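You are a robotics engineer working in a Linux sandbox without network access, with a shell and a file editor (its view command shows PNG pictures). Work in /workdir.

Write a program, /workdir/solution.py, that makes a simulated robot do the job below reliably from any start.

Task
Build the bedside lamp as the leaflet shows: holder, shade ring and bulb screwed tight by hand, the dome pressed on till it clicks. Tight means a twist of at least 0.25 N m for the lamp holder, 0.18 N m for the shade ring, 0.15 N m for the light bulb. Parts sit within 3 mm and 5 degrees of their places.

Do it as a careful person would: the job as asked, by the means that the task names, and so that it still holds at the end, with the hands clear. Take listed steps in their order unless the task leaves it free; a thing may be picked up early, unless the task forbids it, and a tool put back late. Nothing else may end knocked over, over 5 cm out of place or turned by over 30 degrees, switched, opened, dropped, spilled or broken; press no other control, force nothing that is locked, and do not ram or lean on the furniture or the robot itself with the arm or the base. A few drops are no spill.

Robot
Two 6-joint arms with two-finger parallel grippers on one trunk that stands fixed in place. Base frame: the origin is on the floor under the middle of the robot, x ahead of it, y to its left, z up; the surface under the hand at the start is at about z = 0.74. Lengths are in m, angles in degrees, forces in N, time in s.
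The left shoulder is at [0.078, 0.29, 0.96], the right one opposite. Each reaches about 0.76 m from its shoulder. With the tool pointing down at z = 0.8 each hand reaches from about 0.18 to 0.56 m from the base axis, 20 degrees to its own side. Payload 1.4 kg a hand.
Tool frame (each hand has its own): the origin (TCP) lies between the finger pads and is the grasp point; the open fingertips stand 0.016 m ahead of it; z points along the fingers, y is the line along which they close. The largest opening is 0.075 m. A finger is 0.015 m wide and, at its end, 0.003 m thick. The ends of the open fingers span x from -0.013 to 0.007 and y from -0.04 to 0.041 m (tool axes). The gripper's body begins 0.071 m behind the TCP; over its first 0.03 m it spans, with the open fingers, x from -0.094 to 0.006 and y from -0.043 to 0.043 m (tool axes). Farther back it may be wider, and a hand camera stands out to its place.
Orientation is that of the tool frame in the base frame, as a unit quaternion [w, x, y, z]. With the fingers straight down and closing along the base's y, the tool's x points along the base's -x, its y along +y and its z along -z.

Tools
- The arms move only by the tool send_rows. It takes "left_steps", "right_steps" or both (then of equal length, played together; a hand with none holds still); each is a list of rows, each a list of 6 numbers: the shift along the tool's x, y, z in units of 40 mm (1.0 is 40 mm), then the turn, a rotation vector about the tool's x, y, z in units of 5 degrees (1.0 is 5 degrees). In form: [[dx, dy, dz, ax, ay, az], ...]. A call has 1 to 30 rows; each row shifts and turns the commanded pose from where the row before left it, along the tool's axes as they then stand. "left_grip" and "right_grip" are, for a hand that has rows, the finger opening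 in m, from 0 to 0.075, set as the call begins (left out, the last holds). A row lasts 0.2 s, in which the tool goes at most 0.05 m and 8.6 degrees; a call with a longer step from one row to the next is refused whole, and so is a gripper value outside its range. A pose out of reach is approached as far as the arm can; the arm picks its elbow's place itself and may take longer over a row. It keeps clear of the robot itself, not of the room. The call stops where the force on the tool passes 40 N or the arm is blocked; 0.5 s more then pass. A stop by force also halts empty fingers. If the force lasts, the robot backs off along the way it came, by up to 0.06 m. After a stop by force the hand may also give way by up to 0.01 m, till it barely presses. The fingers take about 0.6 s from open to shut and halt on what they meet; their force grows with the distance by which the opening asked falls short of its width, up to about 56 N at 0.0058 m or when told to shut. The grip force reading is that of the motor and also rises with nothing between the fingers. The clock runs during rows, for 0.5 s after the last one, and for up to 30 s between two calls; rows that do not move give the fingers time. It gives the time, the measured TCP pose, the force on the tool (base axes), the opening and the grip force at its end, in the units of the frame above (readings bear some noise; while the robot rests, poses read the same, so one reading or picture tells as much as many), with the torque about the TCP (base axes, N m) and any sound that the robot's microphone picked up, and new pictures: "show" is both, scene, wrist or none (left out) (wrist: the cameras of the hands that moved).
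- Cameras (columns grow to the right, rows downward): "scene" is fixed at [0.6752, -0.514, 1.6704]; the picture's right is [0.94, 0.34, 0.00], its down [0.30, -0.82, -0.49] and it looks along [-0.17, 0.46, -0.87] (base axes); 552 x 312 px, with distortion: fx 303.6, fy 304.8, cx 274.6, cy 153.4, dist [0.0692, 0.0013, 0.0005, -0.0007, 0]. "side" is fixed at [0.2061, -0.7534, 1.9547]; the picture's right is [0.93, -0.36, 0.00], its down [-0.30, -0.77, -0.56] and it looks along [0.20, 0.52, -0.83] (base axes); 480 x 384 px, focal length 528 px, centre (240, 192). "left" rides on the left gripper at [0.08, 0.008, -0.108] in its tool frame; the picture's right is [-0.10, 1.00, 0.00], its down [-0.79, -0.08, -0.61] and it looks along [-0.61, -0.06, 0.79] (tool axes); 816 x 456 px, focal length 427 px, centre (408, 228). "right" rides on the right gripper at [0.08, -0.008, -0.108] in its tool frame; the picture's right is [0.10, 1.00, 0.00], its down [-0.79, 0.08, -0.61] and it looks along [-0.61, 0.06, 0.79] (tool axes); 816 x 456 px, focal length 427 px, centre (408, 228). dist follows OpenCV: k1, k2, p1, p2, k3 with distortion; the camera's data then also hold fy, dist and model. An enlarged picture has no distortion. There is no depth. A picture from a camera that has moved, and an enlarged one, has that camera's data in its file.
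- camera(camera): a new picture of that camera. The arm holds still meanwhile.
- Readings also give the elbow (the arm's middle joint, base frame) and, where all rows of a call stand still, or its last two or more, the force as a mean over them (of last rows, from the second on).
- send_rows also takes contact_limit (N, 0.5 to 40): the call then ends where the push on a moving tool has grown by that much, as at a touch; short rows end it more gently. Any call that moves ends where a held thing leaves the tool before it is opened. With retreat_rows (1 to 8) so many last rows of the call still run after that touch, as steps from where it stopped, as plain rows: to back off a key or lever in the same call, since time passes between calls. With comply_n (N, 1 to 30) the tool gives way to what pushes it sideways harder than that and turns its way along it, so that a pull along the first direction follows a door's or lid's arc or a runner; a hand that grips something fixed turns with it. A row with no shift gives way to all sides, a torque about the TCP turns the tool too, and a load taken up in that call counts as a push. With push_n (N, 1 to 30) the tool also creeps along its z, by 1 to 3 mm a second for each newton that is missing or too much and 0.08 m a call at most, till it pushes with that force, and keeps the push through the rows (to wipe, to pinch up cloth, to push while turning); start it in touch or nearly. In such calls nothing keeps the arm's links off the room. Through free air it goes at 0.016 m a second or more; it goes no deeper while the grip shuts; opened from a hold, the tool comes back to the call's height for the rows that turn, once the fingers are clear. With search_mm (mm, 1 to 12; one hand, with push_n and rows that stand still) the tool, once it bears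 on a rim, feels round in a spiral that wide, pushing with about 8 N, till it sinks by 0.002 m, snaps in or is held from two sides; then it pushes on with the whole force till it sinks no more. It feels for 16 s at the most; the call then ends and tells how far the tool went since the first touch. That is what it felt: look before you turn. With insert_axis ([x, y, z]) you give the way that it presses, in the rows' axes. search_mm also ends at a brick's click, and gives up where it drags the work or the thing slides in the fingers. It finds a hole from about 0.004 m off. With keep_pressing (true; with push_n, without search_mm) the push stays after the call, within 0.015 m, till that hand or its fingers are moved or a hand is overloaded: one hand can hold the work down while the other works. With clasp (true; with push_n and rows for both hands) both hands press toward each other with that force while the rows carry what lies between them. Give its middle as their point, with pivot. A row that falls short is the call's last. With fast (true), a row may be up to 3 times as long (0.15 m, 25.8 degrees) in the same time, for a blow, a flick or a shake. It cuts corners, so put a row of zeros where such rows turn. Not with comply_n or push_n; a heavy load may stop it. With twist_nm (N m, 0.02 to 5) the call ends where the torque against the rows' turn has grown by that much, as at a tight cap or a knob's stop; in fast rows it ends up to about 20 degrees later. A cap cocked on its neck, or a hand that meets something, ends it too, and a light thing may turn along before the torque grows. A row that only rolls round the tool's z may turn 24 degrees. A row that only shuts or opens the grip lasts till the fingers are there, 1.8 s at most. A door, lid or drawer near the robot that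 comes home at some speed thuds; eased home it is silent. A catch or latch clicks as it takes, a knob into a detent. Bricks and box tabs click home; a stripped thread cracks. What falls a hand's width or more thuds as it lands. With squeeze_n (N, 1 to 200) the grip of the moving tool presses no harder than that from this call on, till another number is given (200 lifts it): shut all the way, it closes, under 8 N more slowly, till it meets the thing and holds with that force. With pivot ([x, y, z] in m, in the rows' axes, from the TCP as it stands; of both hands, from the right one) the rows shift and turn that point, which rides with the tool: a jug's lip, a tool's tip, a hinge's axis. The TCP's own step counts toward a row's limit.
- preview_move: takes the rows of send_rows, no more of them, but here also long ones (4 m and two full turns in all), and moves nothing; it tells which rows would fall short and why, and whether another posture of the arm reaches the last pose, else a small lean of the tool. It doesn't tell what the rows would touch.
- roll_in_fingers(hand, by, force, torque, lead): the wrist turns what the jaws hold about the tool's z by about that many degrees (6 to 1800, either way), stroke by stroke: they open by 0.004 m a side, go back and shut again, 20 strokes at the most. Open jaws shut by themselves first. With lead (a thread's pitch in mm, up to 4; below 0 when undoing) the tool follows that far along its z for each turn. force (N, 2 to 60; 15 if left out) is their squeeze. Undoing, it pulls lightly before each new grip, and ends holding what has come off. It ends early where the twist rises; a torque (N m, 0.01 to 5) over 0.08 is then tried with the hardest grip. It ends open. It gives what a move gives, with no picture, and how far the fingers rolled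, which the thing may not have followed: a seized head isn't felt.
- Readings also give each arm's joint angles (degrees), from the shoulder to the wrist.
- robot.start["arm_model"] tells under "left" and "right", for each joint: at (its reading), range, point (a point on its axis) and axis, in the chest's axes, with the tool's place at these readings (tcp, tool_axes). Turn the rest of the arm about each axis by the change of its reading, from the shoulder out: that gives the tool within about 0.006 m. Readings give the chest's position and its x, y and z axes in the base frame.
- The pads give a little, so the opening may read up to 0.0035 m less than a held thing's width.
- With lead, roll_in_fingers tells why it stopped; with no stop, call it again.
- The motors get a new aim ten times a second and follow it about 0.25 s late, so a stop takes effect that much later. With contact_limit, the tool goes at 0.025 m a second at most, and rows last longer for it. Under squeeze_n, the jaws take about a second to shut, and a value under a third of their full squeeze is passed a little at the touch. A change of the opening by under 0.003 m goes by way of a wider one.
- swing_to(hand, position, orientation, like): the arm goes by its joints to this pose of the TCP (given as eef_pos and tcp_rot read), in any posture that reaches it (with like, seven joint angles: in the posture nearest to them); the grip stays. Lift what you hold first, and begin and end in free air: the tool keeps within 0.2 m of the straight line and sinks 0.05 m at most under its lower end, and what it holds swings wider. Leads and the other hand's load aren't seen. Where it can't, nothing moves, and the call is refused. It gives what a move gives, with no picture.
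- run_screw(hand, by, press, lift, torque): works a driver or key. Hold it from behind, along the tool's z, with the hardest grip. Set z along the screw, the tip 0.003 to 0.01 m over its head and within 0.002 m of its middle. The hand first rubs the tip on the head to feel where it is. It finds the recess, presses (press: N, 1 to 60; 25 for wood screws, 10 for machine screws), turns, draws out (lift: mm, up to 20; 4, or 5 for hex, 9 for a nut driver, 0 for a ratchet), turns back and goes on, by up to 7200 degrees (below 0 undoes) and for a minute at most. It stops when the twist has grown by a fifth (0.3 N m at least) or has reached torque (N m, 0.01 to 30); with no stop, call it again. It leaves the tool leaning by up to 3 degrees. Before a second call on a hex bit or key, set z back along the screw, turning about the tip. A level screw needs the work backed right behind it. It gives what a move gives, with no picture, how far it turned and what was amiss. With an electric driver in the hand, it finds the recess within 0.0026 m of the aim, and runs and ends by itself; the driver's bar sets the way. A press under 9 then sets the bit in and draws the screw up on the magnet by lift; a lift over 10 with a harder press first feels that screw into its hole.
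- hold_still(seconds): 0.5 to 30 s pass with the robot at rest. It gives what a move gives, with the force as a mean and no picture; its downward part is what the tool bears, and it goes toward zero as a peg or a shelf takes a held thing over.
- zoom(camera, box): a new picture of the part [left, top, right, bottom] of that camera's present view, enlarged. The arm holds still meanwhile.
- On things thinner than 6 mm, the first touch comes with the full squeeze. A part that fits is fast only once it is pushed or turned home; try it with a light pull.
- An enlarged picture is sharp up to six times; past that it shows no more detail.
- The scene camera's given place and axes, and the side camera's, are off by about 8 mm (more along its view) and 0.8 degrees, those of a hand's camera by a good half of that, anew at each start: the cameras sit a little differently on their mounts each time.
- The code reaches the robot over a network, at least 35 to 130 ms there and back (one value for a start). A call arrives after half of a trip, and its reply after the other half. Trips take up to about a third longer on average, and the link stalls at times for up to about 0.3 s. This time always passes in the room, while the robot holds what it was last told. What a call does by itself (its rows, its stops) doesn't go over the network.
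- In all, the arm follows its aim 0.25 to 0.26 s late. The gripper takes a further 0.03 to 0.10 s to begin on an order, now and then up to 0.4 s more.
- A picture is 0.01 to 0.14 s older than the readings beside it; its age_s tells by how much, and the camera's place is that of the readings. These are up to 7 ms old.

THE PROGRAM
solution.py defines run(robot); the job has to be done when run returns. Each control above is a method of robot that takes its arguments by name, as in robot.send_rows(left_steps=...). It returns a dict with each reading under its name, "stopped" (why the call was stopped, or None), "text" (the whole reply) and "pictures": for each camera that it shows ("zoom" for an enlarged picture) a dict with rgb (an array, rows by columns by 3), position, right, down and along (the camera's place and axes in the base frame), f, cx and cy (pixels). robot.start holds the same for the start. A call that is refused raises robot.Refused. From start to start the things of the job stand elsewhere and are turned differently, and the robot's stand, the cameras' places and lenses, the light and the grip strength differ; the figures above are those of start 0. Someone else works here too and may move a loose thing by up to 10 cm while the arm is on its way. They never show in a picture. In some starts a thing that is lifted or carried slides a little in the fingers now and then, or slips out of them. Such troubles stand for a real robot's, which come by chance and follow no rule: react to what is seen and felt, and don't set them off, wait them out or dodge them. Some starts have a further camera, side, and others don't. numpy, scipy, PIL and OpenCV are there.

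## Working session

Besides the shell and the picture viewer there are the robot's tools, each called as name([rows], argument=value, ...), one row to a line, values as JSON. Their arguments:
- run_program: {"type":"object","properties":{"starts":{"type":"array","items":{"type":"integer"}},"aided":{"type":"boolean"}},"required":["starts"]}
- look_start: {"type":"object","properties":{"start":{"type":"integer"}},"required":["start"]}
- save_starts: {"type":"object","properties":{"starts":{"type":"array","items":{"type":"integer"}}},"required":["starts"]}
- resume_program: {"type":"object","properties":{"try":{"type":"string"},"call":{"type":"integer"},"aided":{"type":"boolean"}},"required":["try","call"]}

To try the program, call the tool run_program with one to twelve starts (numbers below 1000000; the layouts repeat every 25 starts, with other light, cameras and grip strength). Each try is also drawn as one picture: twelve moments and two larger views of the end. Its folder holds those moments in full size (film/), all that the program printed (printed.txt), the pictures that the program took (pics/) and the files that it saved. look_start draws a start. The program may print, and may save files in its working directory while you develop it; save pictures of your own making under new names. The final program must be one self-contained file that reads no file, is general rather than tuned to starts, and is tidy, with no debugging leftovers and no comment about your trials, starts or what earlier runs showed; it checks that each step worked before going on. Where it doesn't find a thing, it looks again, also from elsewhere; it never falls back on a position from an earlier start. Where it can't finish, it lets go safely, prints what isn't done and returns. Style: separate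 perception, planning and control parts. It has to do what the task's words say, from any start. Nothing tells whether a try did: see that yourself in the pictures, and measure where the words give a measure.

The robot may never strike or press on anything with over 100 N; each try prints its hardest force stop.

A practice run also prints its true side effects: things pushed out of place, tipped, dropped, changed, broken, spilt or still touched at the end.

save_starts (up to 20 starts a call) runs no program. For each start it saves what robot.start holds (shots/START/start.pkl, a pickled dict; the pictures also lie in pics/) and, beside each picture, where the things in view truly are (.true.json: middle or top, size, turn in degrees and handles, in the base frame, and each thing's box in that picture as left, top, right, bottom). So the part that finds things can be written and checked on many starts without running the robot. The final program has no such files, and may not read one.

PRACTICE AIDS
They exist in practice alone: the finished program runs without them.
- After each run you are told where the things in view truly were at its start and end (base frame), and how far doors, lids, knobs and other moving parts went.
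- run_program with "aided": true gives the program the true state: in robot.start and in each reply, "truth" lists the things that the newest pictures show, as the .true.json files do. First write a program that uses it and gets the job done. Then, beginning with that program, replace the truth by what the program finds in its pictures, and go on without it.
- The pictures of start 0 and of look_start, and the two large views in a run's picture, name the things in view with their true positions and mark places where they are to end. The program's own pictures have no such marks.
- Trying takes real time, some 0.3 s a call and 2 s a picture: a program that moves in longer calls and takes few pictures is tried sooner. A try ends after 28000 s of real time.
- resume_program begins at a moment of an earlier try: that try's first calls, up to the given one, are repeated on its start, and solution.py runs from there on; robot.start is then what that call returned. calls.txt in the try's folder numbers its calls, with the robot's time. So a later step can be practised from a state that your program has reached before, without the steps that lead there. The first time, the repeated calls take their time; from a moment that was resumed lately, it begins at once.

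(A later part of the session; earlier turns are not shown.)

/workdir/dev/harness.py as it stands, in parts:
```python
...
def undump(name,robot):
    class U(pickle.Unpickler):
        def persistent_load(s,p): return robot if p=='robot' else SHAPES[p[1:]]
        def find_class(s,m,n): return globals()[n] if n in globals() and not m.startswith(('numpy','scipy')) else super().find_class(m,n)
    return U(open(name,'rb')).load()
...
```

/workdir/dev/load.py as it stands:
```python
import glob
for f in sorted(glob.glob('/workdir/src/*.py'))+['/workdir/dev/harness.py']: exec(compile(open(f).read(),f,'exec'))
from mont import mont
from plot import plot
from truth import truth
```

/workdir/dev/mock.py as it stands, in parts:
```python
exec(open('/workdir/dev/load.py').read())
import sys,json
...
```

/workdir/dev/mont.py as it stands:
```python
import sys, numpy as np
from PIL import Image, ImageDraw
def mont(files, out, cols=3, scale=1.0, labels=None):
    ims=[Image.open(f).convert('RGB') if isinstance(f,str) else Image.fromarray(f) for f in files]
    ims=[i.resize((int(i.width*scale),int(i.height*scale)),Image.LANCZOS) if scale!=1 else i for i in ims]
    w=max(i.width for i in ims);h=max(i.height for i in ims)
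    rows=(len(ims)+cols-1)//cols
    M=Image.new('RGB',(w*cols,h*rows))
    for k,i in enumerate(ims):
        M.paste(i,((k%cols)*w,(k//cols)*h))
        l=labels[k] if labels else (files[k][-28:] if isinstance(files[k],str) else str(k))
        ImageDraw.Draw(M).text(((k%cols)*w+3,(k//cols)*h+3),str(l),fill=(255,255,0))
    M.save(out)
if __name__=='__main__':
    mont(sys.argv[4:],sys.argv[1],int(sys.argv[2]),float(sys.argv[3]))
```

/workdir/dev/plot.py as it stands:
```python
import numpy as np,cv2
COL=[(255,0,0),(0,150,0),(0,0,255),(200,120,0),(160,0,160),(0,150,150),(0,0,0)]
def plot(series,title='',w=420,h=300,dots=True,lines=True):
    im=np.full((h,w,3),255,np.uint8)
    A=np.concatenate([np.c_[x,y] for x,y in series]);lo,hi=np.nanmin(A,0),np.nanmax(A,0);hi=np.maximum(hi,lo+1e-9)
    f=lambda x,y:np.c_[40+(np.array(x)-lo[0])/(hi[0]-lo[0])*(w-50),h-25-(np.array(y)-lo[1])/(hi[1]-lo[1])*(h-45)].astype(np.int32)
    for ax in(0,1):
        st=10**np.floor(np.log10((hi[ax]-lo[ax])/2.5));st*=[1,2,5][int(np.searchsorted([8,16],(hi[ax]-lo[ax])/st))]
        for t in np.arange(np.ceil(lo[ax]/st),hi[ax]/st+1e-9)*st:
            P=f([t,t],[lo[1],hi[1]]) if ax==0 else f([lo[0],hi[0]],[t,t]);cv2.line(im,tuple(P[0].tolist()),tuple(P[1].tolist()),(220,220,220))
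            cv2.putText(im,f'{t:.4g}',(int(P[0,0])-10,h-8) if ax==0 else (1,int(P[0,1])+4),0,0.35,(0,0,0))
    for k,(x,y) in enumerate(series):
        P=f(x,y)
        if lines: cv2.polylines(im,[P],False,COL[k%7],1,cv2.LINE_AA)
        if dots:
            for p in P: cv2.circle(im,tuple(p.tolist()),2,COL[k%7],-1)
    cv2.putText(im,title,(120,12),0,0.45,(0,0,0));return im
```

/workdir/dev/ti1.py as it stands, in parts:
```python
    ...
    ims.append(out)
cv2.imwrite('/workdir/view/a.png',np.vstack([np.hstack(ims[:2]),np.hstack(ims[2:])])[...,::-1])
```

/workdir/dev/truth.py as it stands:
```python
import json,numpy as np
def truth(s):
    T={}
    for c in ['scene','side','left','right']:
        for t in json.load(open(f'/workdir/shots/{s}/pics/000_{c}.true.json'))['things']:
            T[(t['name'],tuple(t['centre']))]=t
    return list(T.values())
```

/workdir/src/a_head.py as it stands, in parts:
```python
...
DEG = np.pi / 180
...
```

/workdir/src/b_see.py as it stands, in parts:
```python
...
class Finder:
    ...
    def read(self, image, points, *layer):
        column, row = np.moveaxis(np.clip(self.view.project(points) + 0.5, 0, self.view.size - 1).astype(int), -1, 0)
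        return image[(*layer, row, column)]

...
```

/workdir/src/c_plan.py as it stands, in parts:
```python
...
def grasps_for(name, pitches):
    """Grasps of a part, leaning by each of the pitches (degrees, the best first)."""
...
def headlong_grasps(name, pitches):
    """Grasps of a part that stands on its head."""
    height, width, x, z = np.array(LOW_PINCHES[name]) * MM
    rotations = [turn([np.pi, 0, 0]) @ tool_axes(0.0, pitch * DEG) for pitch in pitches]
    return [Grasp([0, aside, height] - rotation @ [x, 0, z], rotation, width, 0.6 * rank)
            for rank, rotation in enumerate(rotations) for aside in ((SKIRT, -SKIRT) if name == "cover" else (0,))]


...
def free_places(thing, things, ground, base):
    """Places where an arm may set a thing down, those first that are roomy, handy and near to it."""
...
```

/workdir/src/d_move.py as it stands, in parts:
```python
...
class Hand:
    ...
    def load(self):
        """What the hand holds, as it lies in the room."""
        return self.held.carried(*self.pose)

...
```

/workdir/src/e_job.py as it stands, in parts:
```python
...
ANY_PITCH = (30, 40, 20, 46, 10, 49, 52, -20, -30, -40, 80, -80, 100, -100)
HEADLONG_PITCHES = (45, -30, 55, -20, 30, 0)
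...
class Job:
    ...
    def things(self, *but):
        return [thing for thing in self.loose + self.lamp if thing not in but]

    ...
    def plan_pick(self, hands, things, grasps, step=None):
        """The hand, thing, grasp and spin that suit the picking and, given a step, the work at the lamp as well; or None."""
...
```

```bash
cd /workdir && cat src/a_head.py
```

```text
"""Builds the bedside lamp with two arms.

The file has four parts: geometry, perception, planning and control, followed by the job itself.
Lengths are in metres and angles in radians unless a name or a comment says otherwise.
"""
from copy import copy
from functools import partial

import cv2
import numpy as np
from scipy.sparse import coo_matrix
from scipy.sparse.csgraph import dijkstra
from scipy.spatial import ConvexHull, cKDTree
from scipy.spatial.transform import Rotation

MM = 0.001
DEG = np.pi / 180
TABLE = 0.74
UP = np.array([0.0, 0.0, 1.0])
SIDES = ("left", "right")
STRETCHED = 21 * DEG


class Trouble(Exception):
    """A step did not work out."""


# ======================================================================================
# Geometry
# ======================================================================================

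def turn(vector):
    """Rotation matrix (or matrices) of a rotation vector."""
    vector = np.asarray(vector, float)
    return Rotation.from_rotvec(vector.reshape(-1, 3)).as_matrix().reshape(vector.shape[:-1] + (3, 3))


def turn_vector(matrix):
    """Rotation vector(s) of a rotation matrix."""
    return Rotation.from_matrix(matrix.reshape(-1, 3, 3)).as_rotvec().reshape(matrix.shape[:-2] + (3,))


def unit(vector):
    return vector / np.maximum(np.linalg.norm(vector, axis=-1, keepdims=True), 1e-12)


def length(vector):
    return np.linalg.norm(vector, axis=-1)


def apply(matrix, vector):
    return (matrix @ np.asarray(vector)[..., None])[..., 0]


def inverse(matrix):
    return np.swapaxes(matrix, -1, -2)


def turn_onto(source, target):
    """The shortest rotation that takes one direction onto another."""
    axis = np.cross(source, target)
    return turn(unit(axis) * np.arctan2(length(axis), source @ target))


def angle_between(first, second):
    return np.arccos(np.clip(unit(first) @ unit(second), -1, 1))


def wrap(angle):
    return (angle + np.pi) % (2 * np.pi) - np.pi


def heading(angle):
    return np.array([np.cos(angle), np.sin(angle), 0.0])


def bearing(vector):
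    return np.arctan2(vector[..., 1], vector[..., 0])


def grid(xs, ys, zs):
    return np.stack(np.meshgrid(xs, ys, zs), -1).reshape(-1, 3)


def tool_axes(yaw, pitch=0.0):
    """Tool pointing down, then pitched away from its camera's side, then yawed."""
    return turn(np.multiply.outer(yaw, UP)) @ turn(np.multiply.outer(pitch, [0, -1, 0])) @ np.diag([-1.0, 1, -1])


class Chain:
    """Kinematics of one arm. Every method takes one posture or an array of them."""

    JOINTS = [0, 1, 3, 4, 5, 6]

    def __init__(self, model, chest_position, chest_axes):
        chest = np.array(chest_axes, float)
        self.points = np.array(model["point"])[self.JOINTS] @ chest + chest_position
        self.axes = unit(np.array(model["axis"])[self.JOINTS] @ chest)
        self.rest = np.array(model["at"])[self.JOINTS] * DEG
        self.limits = np.array(model["range"])[self.JOINTS].T * DEG
        self.tcp = np.array(model["tcp"]) @ chest + chest_position
        self.tool = turn(turn_vector((np.array(model["tool_axes"]) @ chest).T))
        self.cross = np.cross(np.eye(3), self.axes[:, None])

    def frames(self, joints):
        """The tool's position and axes, and each joint's point and axis."""
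        angle = (joints - self.rest)[..., None, None]
        own = np.eye(3) + np.sin(angle) * self.cross + (1 - np.cos(angle)) * (self.cross @ self.cross)
        shape = joints.shape[:-1]
        rotation, point = np.broadcast_to(np.eye(3), shape + (3, 3)), np.broadcast_to(self.points[0], shape + (3,))
        points, axes = [], []
        for k, link in enumerate(np.diff(np.vstack([self.points, self.tcp]), axis=0)):
            points.append(point)
            axes.append(rotation @ self.axes[k])
            rotation = rotation @ own[..., k, :, :]
            point = point + rotation @ link
        return point, rotation @ self.tool, np.stack(points, -2), np.stack(axes, -2)

    def pose(self, joints):
        return self.frames(joints)[:2]

    def room(self, joints):
        """The least distance of a joint from its limits."""
        return np.minimum(joints - self.limits[0], self.limits[1] - joints).min(-1)

    def mismatch(self, joints, position, rotation):
        """The step from the tool's pose to the given one, and the arm's Jacobian."""
        tcp, tool, points, axes = self.frames(joints)
        step = np.concatenate([position - tcp, turn_vector(rotation @ inverse(tool))], -1)
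        return step, inverse(np.concatenate([np.cross(axes, tcp[..., None, :] - points), axes], -1))

    def solve(self, position, rotation, seed=None):
        """Joint angles for a pose, elbow up, and whether they reach it."""
        if seed is None:
            seed = np.broadcast_to(np.array([0, 30, 80, 45, 90, 0]) * DEG, np.shape(position)[:-1] + (6,)).copy()
            way, handed = bearing(position - self.points[0]), np.sign(self.axes[0, 2])
            seed[..., 0] = handed * way
            seed[..., 5] = handed * wrap(way - bearing(np.cross(rotation[..., 1], UP)))
        joints = np.broadcast_to(seed, np.shape(position)[:-1] + (6,))
        for _ in range(30):
            step, jacobian = self.mismatch(joints, position, rotation)
            if np.abs(step).max() < 2e-5:
                break
            change = np.linalg.solve(inverse(jacobian) @ jacobian + 1e-5 * np.eye(6), inverse(jacobian) @ step[..., None])[..., 0]
            change *= np.minimum(1, 0.4 / np.maximum(np.abs(change).max(-1, keepdims=True), 1e-12))
            joints = np.clip(joints + change, self.limits[0] - 8 * DEG, self.limits[1] + 8 * DEG)
        return joints, np.abs(step).max(-1) < 2e-4

    def measured(self, reply, side):
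        """Joint angles of a reply, sharpened with its finer reading of the tool's position."""
        joints = np.array(reply[side + "_joint angles"])[self.JOINTS] * DEG
        w, x, y, z = reply[side + "_tcp_rot"]
        step, jacobian = self.mismatch(joints, np.array(reply[side + "_eef_pos"]), Rotation.from_quat([x, y, z, w]).as_matrix())
        weighted = jacobian.T / np.repeat([0.1 * MM, 0.05 * DEG], 3) ** 2
        return joints + np.linalg.solve(weighted @ jacobian + np.eye(6) / (0.03 * DEG) ** 2, weighted @ step)


def arc(r, z, wide, high, first, last):
    angles = np.linspace(first, last, 14) * DEG
    return list(zip(r + wide * np.cos(angles), z + high * np.sin(angles)))


class Shape:
    """A solid of revolution, given by its section as (radius, height) corners in millimetres."""

    GRAIN = 0.25 * MM

    def __init__(self, corners, colour):
        section = np.array(corners, float) * MM
        self.colour = colour
        self.radius, self.height = section.max(0)
        sides = np.roll(section, -1, 0) - section
        normals = unit(sides[:, ::-1] * [1, -1])
        before = np.roll(normals, 1, 0)
        sharp = (normals * before).sum(1) < np.cos(25 * DEG)
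        first = np.where(sharp[:, None], normals, unit(normals + before))
        last = np.where(np.roll(sharp, -1)[:, None], normals, np.roll(first, -1, 0))
        skin = []
        for k in np.flatnonzero(section[:, 0] + np.roll(section[:, 0], -1) > 0):
            t = np.linspace(0, 1, int(40 * length(sides[k]) / max(self.radius, self.height)) + 2)[:, None]
            skin.append(np.hstack([section[k] + t * sides[k], first[k] + t * (last[k] - first[k])]))
        self.skin = np.vstack(skin)
        self.creases = section[sharp & (section[:, 0] > MM)]
        filled = np.zeros((int(self.height / self.GRAIN) + 9, int(self.radius / self.GRAIN) + 9), np.uint8)
        cv2.fillPoly(filled, [np.round((section / self.GRAIN + [0, 4]) * 16).astype(np.int32)], 1, shift=4)
        self.solid = cv2.erode(filled, np.ones((3, 3), np.uint8)) > 0
        self.cloud = self._spread(self.skin[:, :2], 6 * MM)
        self.section = section

    @staticmethod
    def _spread(section, spacing):
        """Points over the surface, about a spacing apart."""
        kept = [section[0]]
        for point in section:
            if length(point - kept[-1]) > 0.8 * spacing:
                kept.append(point)
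        rings = []
        for r, z in kept:
            angles = np.linspace(0, 2 * np.pi, int(np.clip(2 * np.pi * r / spacing, 6, 28)), endpoint=False) + z * 300
            rings.append(np.stack([r * np.cos(angles), r * np.sin(angles), np.full_like(angles, z)], 1))
        return np.vstack(rings)

    def hides(self, points, eye):
        """Which points the solid hides from the eye (all in the solid's own frame)."""
        rays = unit(eye - points)
        middle = UP * self.height / 2 - points
        nearest = (middle * rays).sum(1)
        half = np.sqrt(np.maximum(self.radius ** 2 + self.height ** 2 / 4 - (middle ** 2).sum(1) + nearest ** 2, 0))
        near = (half > 0) & (nearest + half > 0)
        start = np.maximum(nearest - half, 0.4 * MM)[near, None]
        steps = start + np.maximum((nearest + half)[near, None] - start, 0) * np.linspace(0, 1, 70) ** 1.5
        along = points[near, None] + steps[..., None] * rays[near, None]
        row = np.clip(along[..., 2] / self.GRAIN + 4.5, 0, self.solid.shape[0] - 1).astype(int)
        column = np.clip(np.hypot(along[..., 0], along[..., 1]) / self.GRAIN + 0.5, 0, self.solid.shape[1] - 1).astype(int)
        hidden = np.zeros(len(points), bool)
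        hidden[near] = self.solid[row, column].any(1)
        return hidden

    def edges(self, eye, count=72):
        """Visible points of the contour and the creases, with their normals across the sight line."""
        facing = bearing(eye)
        angles = facing + (np.arange(count) + 0.5) * 2 * np.pi / count
        r, z, nr, nz = self.skin.T
        level, sweep = nr * r + nz * (z - eye[2]), nr * np.hypot(eye[0], eye[1])
        grazing = level[:, None] - sweep[:, None] * np.cos(angles - facing)
        i, j = np.nonzero(grazing[:-1] * grazing[1:] < 0)
        share = (grazing[i, j] / (grazing[i, j] - grazing[i + 1, j]))[:, None]
        flank = np.abs(level) < np.abs(sweep)
        aside = np.arccos(level[flank] / sweep[flank])
        skin = np.vstack([self.skin[i] * (1 - share) + self.skin[i + 1] * share, self.skin[flank], self.skin[flank]])
        around = np.concatenate([angles[j], facing + aside, facing - aside])
        outward = np.stack([np.cos(around), np.sin(around), 0 * around], 1)
        points, normals = [outward * skin[:, :1] + UP * skin[:, 1:2]], [outward * skin[:, 2:3] + UP * skin[:, 3:]]
        outward = np.stack([np.cos(angles), np.sin(angles), 0 * angles], 1)
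        for r, z in self.creases:
            points.append(outward * r + UP * z)
            normals.append(np.cross(np.cross(UP, outward), points[-1] - eye))
        points, normals = np.vstack(points), np.vstack(normals)
        seen = ~self.hides(points, eye)
        return points[seen], normals[seen]

    def distance(self, points):
        """Distance from the cylinder that encloses the solid."""
        return np.maximum(length(points[..., :2]) - self.radius, np.abs(points[..., 2] - self.height / 2) - self.height / 2)


SHAPES = {
    "foot": Shape([(0, 0), (57.5, 0), (57.5, 15), (56, 16.5), (4.75, 16.5), (4.75, 140.5), (3.3, 142), (0, 142)], "grey"),
    "cover": Shape([(60, 0), (62.3, 0), (62.3, 16), (59.3, 19), (16, 20), (13, 23), (13, 34), (5.3, 34), (5.3, 17), (60, 17)], "dark"),
    "collar": Shape([(5.4, 0), (13, 0), (15, 2), (15, 9), (13, 11.1), (5.4, 11.1)], "brass"),
    "sleeve": Shape([(5.4, 0), (11.8, 0), (11.8, 39.7), (11.3, 40), (5.4, 40)], "wood"),
    "bead": Shape([(5.4, 0)] + arc(8, 12, 11.8, 12, -90, 90) + [(5.4, 24)], "green"),
    "spacer": Shape([(5.4, 0), (21, 0), (22, 1), (22, 9), (21, 10.1), (5.4, 10.1)], "dark"),
    "holder": Shape([(0, 0), (23, 0), (23, 15.1), (18.3, 15.1), (18.5, 41.2), (17, 43.6), (14.8, 43.6), (14.8, 17), (0, 17)], "dark"),
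    "shade": Shape([(19.4, 0), (52, 0), (55.2, 3.1), (70, 40), (66.9, 40), (51.9, 3), (19.4, 3)], "cream"),
    "ring": Shape([(19.1, 0), (24.6, 0), (24.6, 16), (19.1, 16)], "pale"),
    "bulb": Shape([(0, 0), (6, 0), (12.8, 6.2), (12.9, 20.5), (13.5, 21.5), (14.2, 27), (15.5, 32.2), (17.8, 38)] +
                  arc(0, 53.7, 22.5, 22.5, -27, 90), "pale"),
    "dome": Shape([(0, 0), (62.3, 0), (66, 7)] + arc(0, 7, 70, 52.2, 0, 80) +
                  [(11.8, 60.1), (7.8, 62.1), (7.8, 75), (6.8, 76), (0, 76)], "pale"),
    "stand": Shape([(0, 0), (26.9, 0), (26.9, 23.2), (13.6, 23.2), (13.6, 5), (0, 5)], "wood"),
}


class Thing:
    """A shape at a place: the middle of its underside, and its axis."""

    def __init__(self, name, position, axis=UP):
        self.name, self.shape = name, SHAPES[name]
        self.position, self.axis = np.array(position, float), np.array(axis, float)

    @property
    def axes(self):
        return turn_onto(UP, self.axis) if self.axis[2] > -0.5 else turn_onto(-UP, self.axis) * [1, -1, -1]

    @property
    def upright(self):
        return self.axis[2] > np.cos(DEG)

    @property
    def lying(self):
        return abs(self.axis[2]) < 0.25

    @property
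    def lowest(self):
        """The height of its lowest point above the table."""
        return self.position[2] + (self.shape.section @ [-length(self.axis[:2]), self.axis[2]]).min() - TABLE

    @property
    def tumbled(self):
        """Whether it leans or rests on another thing, or stands on its head."""
        return not (self.upright or self.lying) or self.lowest > 6 * MM

    @property
    def middle(self):
        return self.at(self.shape.height / 2)

    @property
    def cloud(self):
        return self.shape.cloud @ self.axes.T + self.position

    def at(self, height):
        return self.position + self.axis * height

    def moved(self, position, axis=None):
        return Thing(self.name, position, self.axis if axis is None else axis)

    def shifted(self, shift):
        return self.moved(self.position + shift)

    def carried(self, position, rotation):
        """This thing, given in a tool's frame, as it lies in the room."""
        return self.moved(position + rotation @ self.position, rotation @ self.axis)

    def within(self, position, rotation):
        """This thing as it lies in a tool's frame."""
        return self.moved((self.position - position) @ rotation, self.axis @ rotation)

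    def hides(self, points, eye):
        axes = self.axes
        return self.shape.hides((points - self.position) @ axes, (eye - self.position) @ axes)


# Parts that can lie on their side, with the tilt at which they do (degrees), those that are the same either way up,
# and those that can stand on their heads.
LYING = {"collar": 90, "sleeve": 90, "bead": 90, "spacer": 90, "holder": 99, "ring": 90, "bulb": 78.5}
REVERSIBLE = ("collar", "sleeve", "bead", "spacer", "ring")
HEADLONG = ("cover", "holder")


def on_table(name, axis=UP):
    """A thing that rests on the table with that axis, its middle over the origin."""
    thing = Thing(name, -axis * SHAPES[name].height / 2, axis)
    return thing.shifted(-UP * thing.lowest)


def tilted_poses(name, tilt, yaws):
    return [on_table(name, heading(yaw) * np.sin(tilt) + UP * np.cos(tilt)) for yaw in yaws * DEG]


def lying_poses(name):
    return tilted_poses(name, LYING[name] * DEG, np.arange(0, 180 if name in REVERSIBLE else 360, 15)) if name in LYING else []


def leaning_poses(name):
    """A part with one side up on something else, and one that can stand on its head in that way too."""
    tilts = np.arctan(np.array([17, 38]) * MM / (2 * SHAPES[name].radius))
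    headlong = name in HEADLONG
    return [on_table(name, -UP)] * headlong + [pose for tilt in [*tilts, *(np.pi - tilts[:headlong])]
                                               for pose in tilted_poses(name, tilt, np.arange(0, 360, 36))]


class Block:
    """A convex piece of the gripper, in the tool's frame."""

    def __init__(self, corners):
        self.corners = np.array(corners, float) * MM
        planes = ConvexHull(self.corners).equations
        self.planes = planes[np.unique(planes.round(5), axis=0, return_index=True)[1]]

    @staticmethod
    def box(xs, ys, zs):
        return Block([(x, y, z) for x in xs for y in ys for z in zs])

    def distance(self, points):
        return (points @ self.planes[:, :3].T + self.planes[:, 3]).max(-1)

    def hides(self, points, eye, grow):
        start = self.planes[:, :3] @ eye + self.planes[:, 3] - grow
        rate = (points - eye) @ self.planes[:, :3].T
        crossing = -start / np.where(np.abs(rate) < 1e-12, 1e-12, rate)
        return np.maximum(np.where(rate < 0, crossing, 0).max(1), 0) < np.minimum(np.where(rate >= 0, crossing, 1).min(1), 1)


# A finger's y is counted outward from its pad.
FINGER = [Block([(6, 0, 16), (-5.5, 0, 16), (6, 2.8, 16), (-5.5, 2.8, 16), (6, 0, -11), (6, 7.5, -11), (-28, 0, -11), (-28, 5, -11)]),
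          Block([(6, 0, -11), (6, 7.5, -11), (-28, 0, -11), (-28, 5, -11),
                 (7, 0, -71), (7, 28, -71), (7, 26, -56), (-90, 0, -71), (-90, 10, -71)])]
PALM = Block.box((-94, 7), (-46, 46), (-105, -71))
RACKS = Block.box((-94, 9), (-70, 70), (-105, -58))
WRIST = Block.box((-84, -4), (-40, 40), (-180, -105))
CAMERA = Block([(x, y, z) for x, z in ((0, -103), (98, -94), (112, -113), (78, -140), (0, -132)) for y in (-27, 27)])
FINGER_OUTLINE = np.array([(6.18, 25.88, -55.72), (5.92, 7.53, -11.09), (5.79, 2.69, 16.49), (5.71, 0, 15.49), (4.41, 0, 16.12),
                           (-5.16, 0, 16.02), (-17.02, 0, 3.01), (-25.95, 0, -10.23), (-41.46, 0, -33.17)]) * MM
OPEN = 75 * MM


def from_pad(points, opening):
    """Tool-frame points as the nearer finger has them."""
    return np.stack([points[..., 0], np.abs(points[..., 1]) - opening / 2, points[..., 2]], -1)


class Gripper:
    """A hand at a pose, as something that stands in a camera's way."""

    def __init__(self, pose, opening, grow, blocks=(RACKS, WRIST, CAMERA)):
        self.pose, self.opening, self.grow, self.blocks = pose, opening, grow, blocks

    def hides(self, points, eye):
        tcp, tool = self.pose
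        points, eye, pad = (points - tcp) @ tool, (eye - tcp) @ tool, np.array([0, self.opening / 2, 0])
        return np.any([block.hides(points, eye, self.grow) for block in self.blocks] +
                      [block.hides(points * flip - pad, eye * flip - pad, self.grow)
                       for block in FINGER for flip in ([1, 1, 1], [1, -1, 1])], 0)


def arm_balls(points):
    """Middles of balls, 45 mm in radius, that cover an arm from its base to its wrist, given its joints' points."""
    share = np.linspace(0, 1, 6)[:, None]
    links = [points[..., k, None, :] * (1 - share) + points[..., k + 1, None, :] * share for k in (1, 2, 3)]
    return np.concatenate([points[..., :1, :]] + links + [points[..., 5:, :]], -2)


class Limb:
    """An arm, as something that stands in a camera's way."""

    def __init__(self, frames):
        tcp, tool, points, _ = frames
        self.balls = np.vstack([arm_balls(points), tcp + np.array([(-0.04, 0, -0.12), (-0.04, 0, -0.07), (0, 0, -0.02)]) @ tool.T])

    def hides(self, points, eye):
        rays, balls = points - eye, self.balls - eye
        along = np.clip(unit(rays) @ balls.T, 0, length(rays)[:, None])
        return (length(balls) ** 2 - along ** 2 < 0.045 ** 2).any(1)
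```

```bash
cd /workdir && cat > dev/top.py <<'EOF'
# top view of a dumped job
exec(open('/workdir/dev/load.py').read())
import sys
img=np.full((900,1300,3),255,np.uint8)
def P(p): return int(650-p[1]*1000),int(880-p[0]*1000)
job=undump(sys.argv[1],None)
cv2.polylines(img,[np.array([P(c) for c in job.ground.corners])],True,(0,160,0))
for b in job.bases: cv2.circle(img,P(b),20,(255,0,0),2)
for t in job.things():
    pts=np.array([P(c) for c in t.cloud]);cv2.polylines(img,[cv2.convexHull(pts)],True,(0,0,255) if t in job.lamp else (0,0,0))
    if t in job.loose: cv2.putText(img,t.name,P(t.middle),0,0.5,(0,0,0))
    print(t.name,t.middle*1000,round(np.arccos(t.axis[2])/DEG,1),round(t.lowest*1000,1))
cv2.imwrite('view/a.png',img)
EOF
rm -f view/a.png; OMP_NUM_THREADS=1 python dev/top.py runs/051_start206/job3.pkl
```

```text
spacer [587.1 -98.1 745.1] 0.0 0.0
collar [298.8 -37.5 745.6] 0.0 0.0
sleeve [588.2 226.7 760. ] 0.0 0.0
collar [490.5 225.3 745.6] 0.0 -0.0
stand [ 281.9 -324.9  751.6] 0.0 0.0
holder [ 386.9 -125.7  761.8] 0.0 0.0
shade [ 568.  -235.8  760. ] 0.0 0.0
ring [ 382.6 -226.7  748. ] 0.0 0.0
dome [ 475.2 -444.9  778. ] 0.0 0.0
bulb [ 294.9 -289.8  778.1] 0.0 -0.0
bead [336.  217.7 752. ] 0.0 0.0
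cover [474.1  49.  757.7] 176.6 0.0
foot [524.2 143.5 811. ] 0.0 0.0
```

View /workdir/view/a.png

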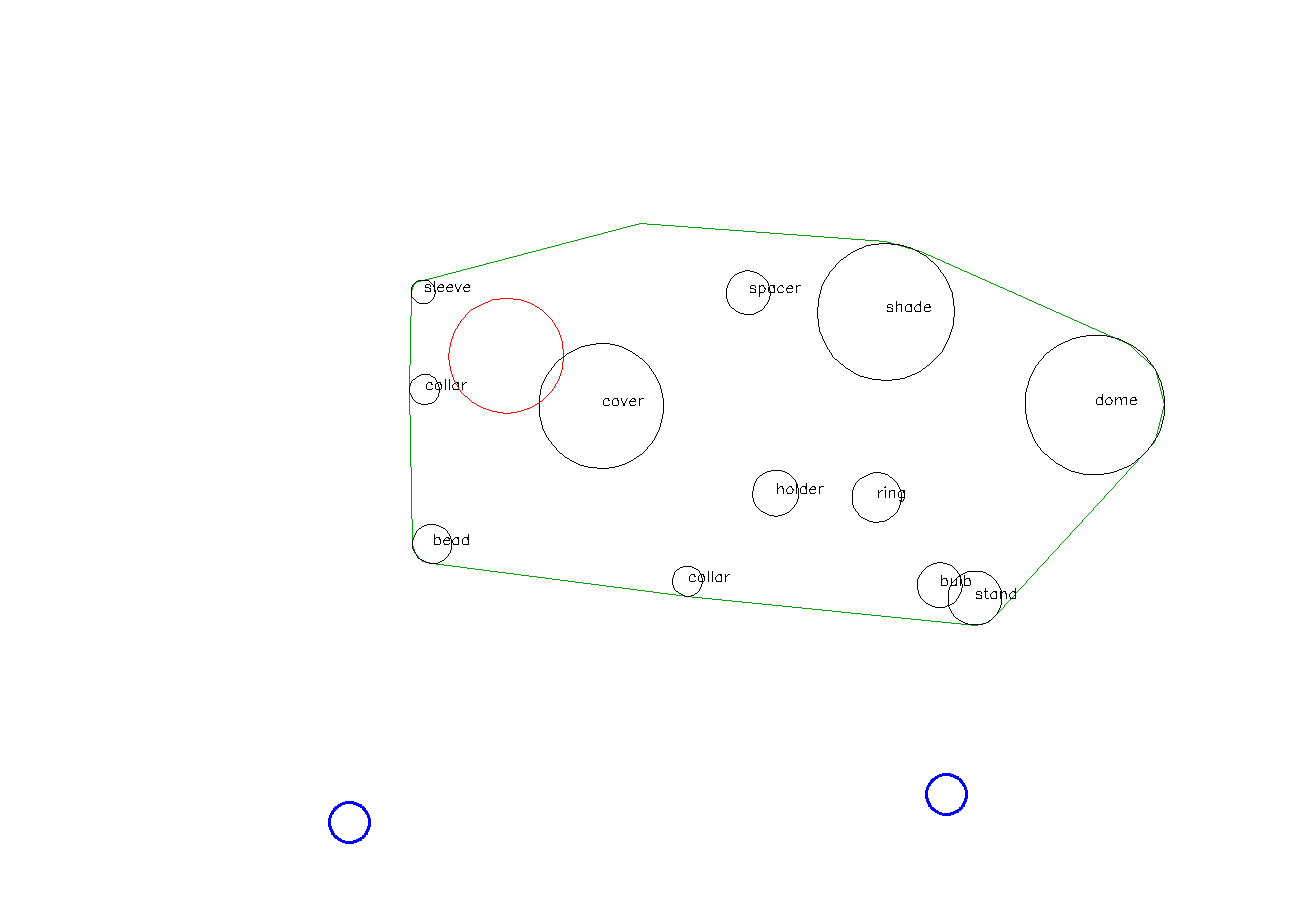

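```bash
cd /workdir && cat > /tmp/t1.py <<'EOF'
exec(open('/workdir/dev/load.py').read())
job=undump('runs/051_start206/job3.pkl',None)
c=[t for t in job.loose if t.name=='cover'][0]
for h in job.hands:
    print(h.side,len(free_places(c,job.things(),job.ground,h.rig.base)),len(free_places(c,job.things(c),job.ground,h.rig.base)))
print(job.plan_pick(job.hands,[c],headlong_grasps('cover',HEADLONG_PITCHES)))
job=undump('runs/051_start204/job7.pkl',None)
c=[t for t in job.loose if t.name=='sleeve'][0]
for h in job.hands:
    print(h.side,h.rig.base,len(free_places(c,job.things(),job.ground,h.rig.base)),len(free_places(c,job.things(c),job.ground,h.rig.base)))
print(c.middle,c.axis)
print(job.plan_pick(job.hands,[c],grasps_for('sleeve',ANY_PITCH)))
EOF
OMP_NUM_THREADS=1 python /tmp/t1.py; rm -f view/a.png; OMP_NUM_THREADS=1 python dev/top.py runs/051_start204/job7.pkl
```

```text
left 0 27
right 0 27
(<__main__.Hand object at 0x7f574c71d2b0>, <__main__.Thing object at 0x7f574c72db70>, <__main__.Thing object at 0x7f574c72db70>, <__main__.Grasp object at 0x7f574c65c050>, np.float64(0.7114399089754073))
left [0.1 0.3 0.9] 59 75
right [ 0.1 -0.3  0.9] 109 114
[0.6 0.1 0.8] [0.9 0.4 0. ]
None
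holder [ 389.3 -211.7  761.8] 0.0 0.0
ring [ 510.6 -322.4  748. ] 0.0 0.0
bulb [ 345.6 -328.3  778.1] 0.0 -0.0
dome [ 475.  -463.6  778. ] 0.0 0.0
spacer [ 527.5 -210.9  745.1] 0.0 0.0
stand [ 392.3 -321.5  751.6] 0.0 0.0
shade [ 676.6 -365.7  760. ] 0.0 0.0
collar [433.6  -8.  745.6] 0.0 -0.0
sleeve [580.6 101.  751.8] 90.0 0.0
bead [520. 175. 752.] 0.0 0.0
foot [433.3  72.5 811. ] 0.0 0.0
cover [433.3  72.5 759. ] 0.0 2.0
collar [433.3  72.5 781.6] 0.0 36.0
```

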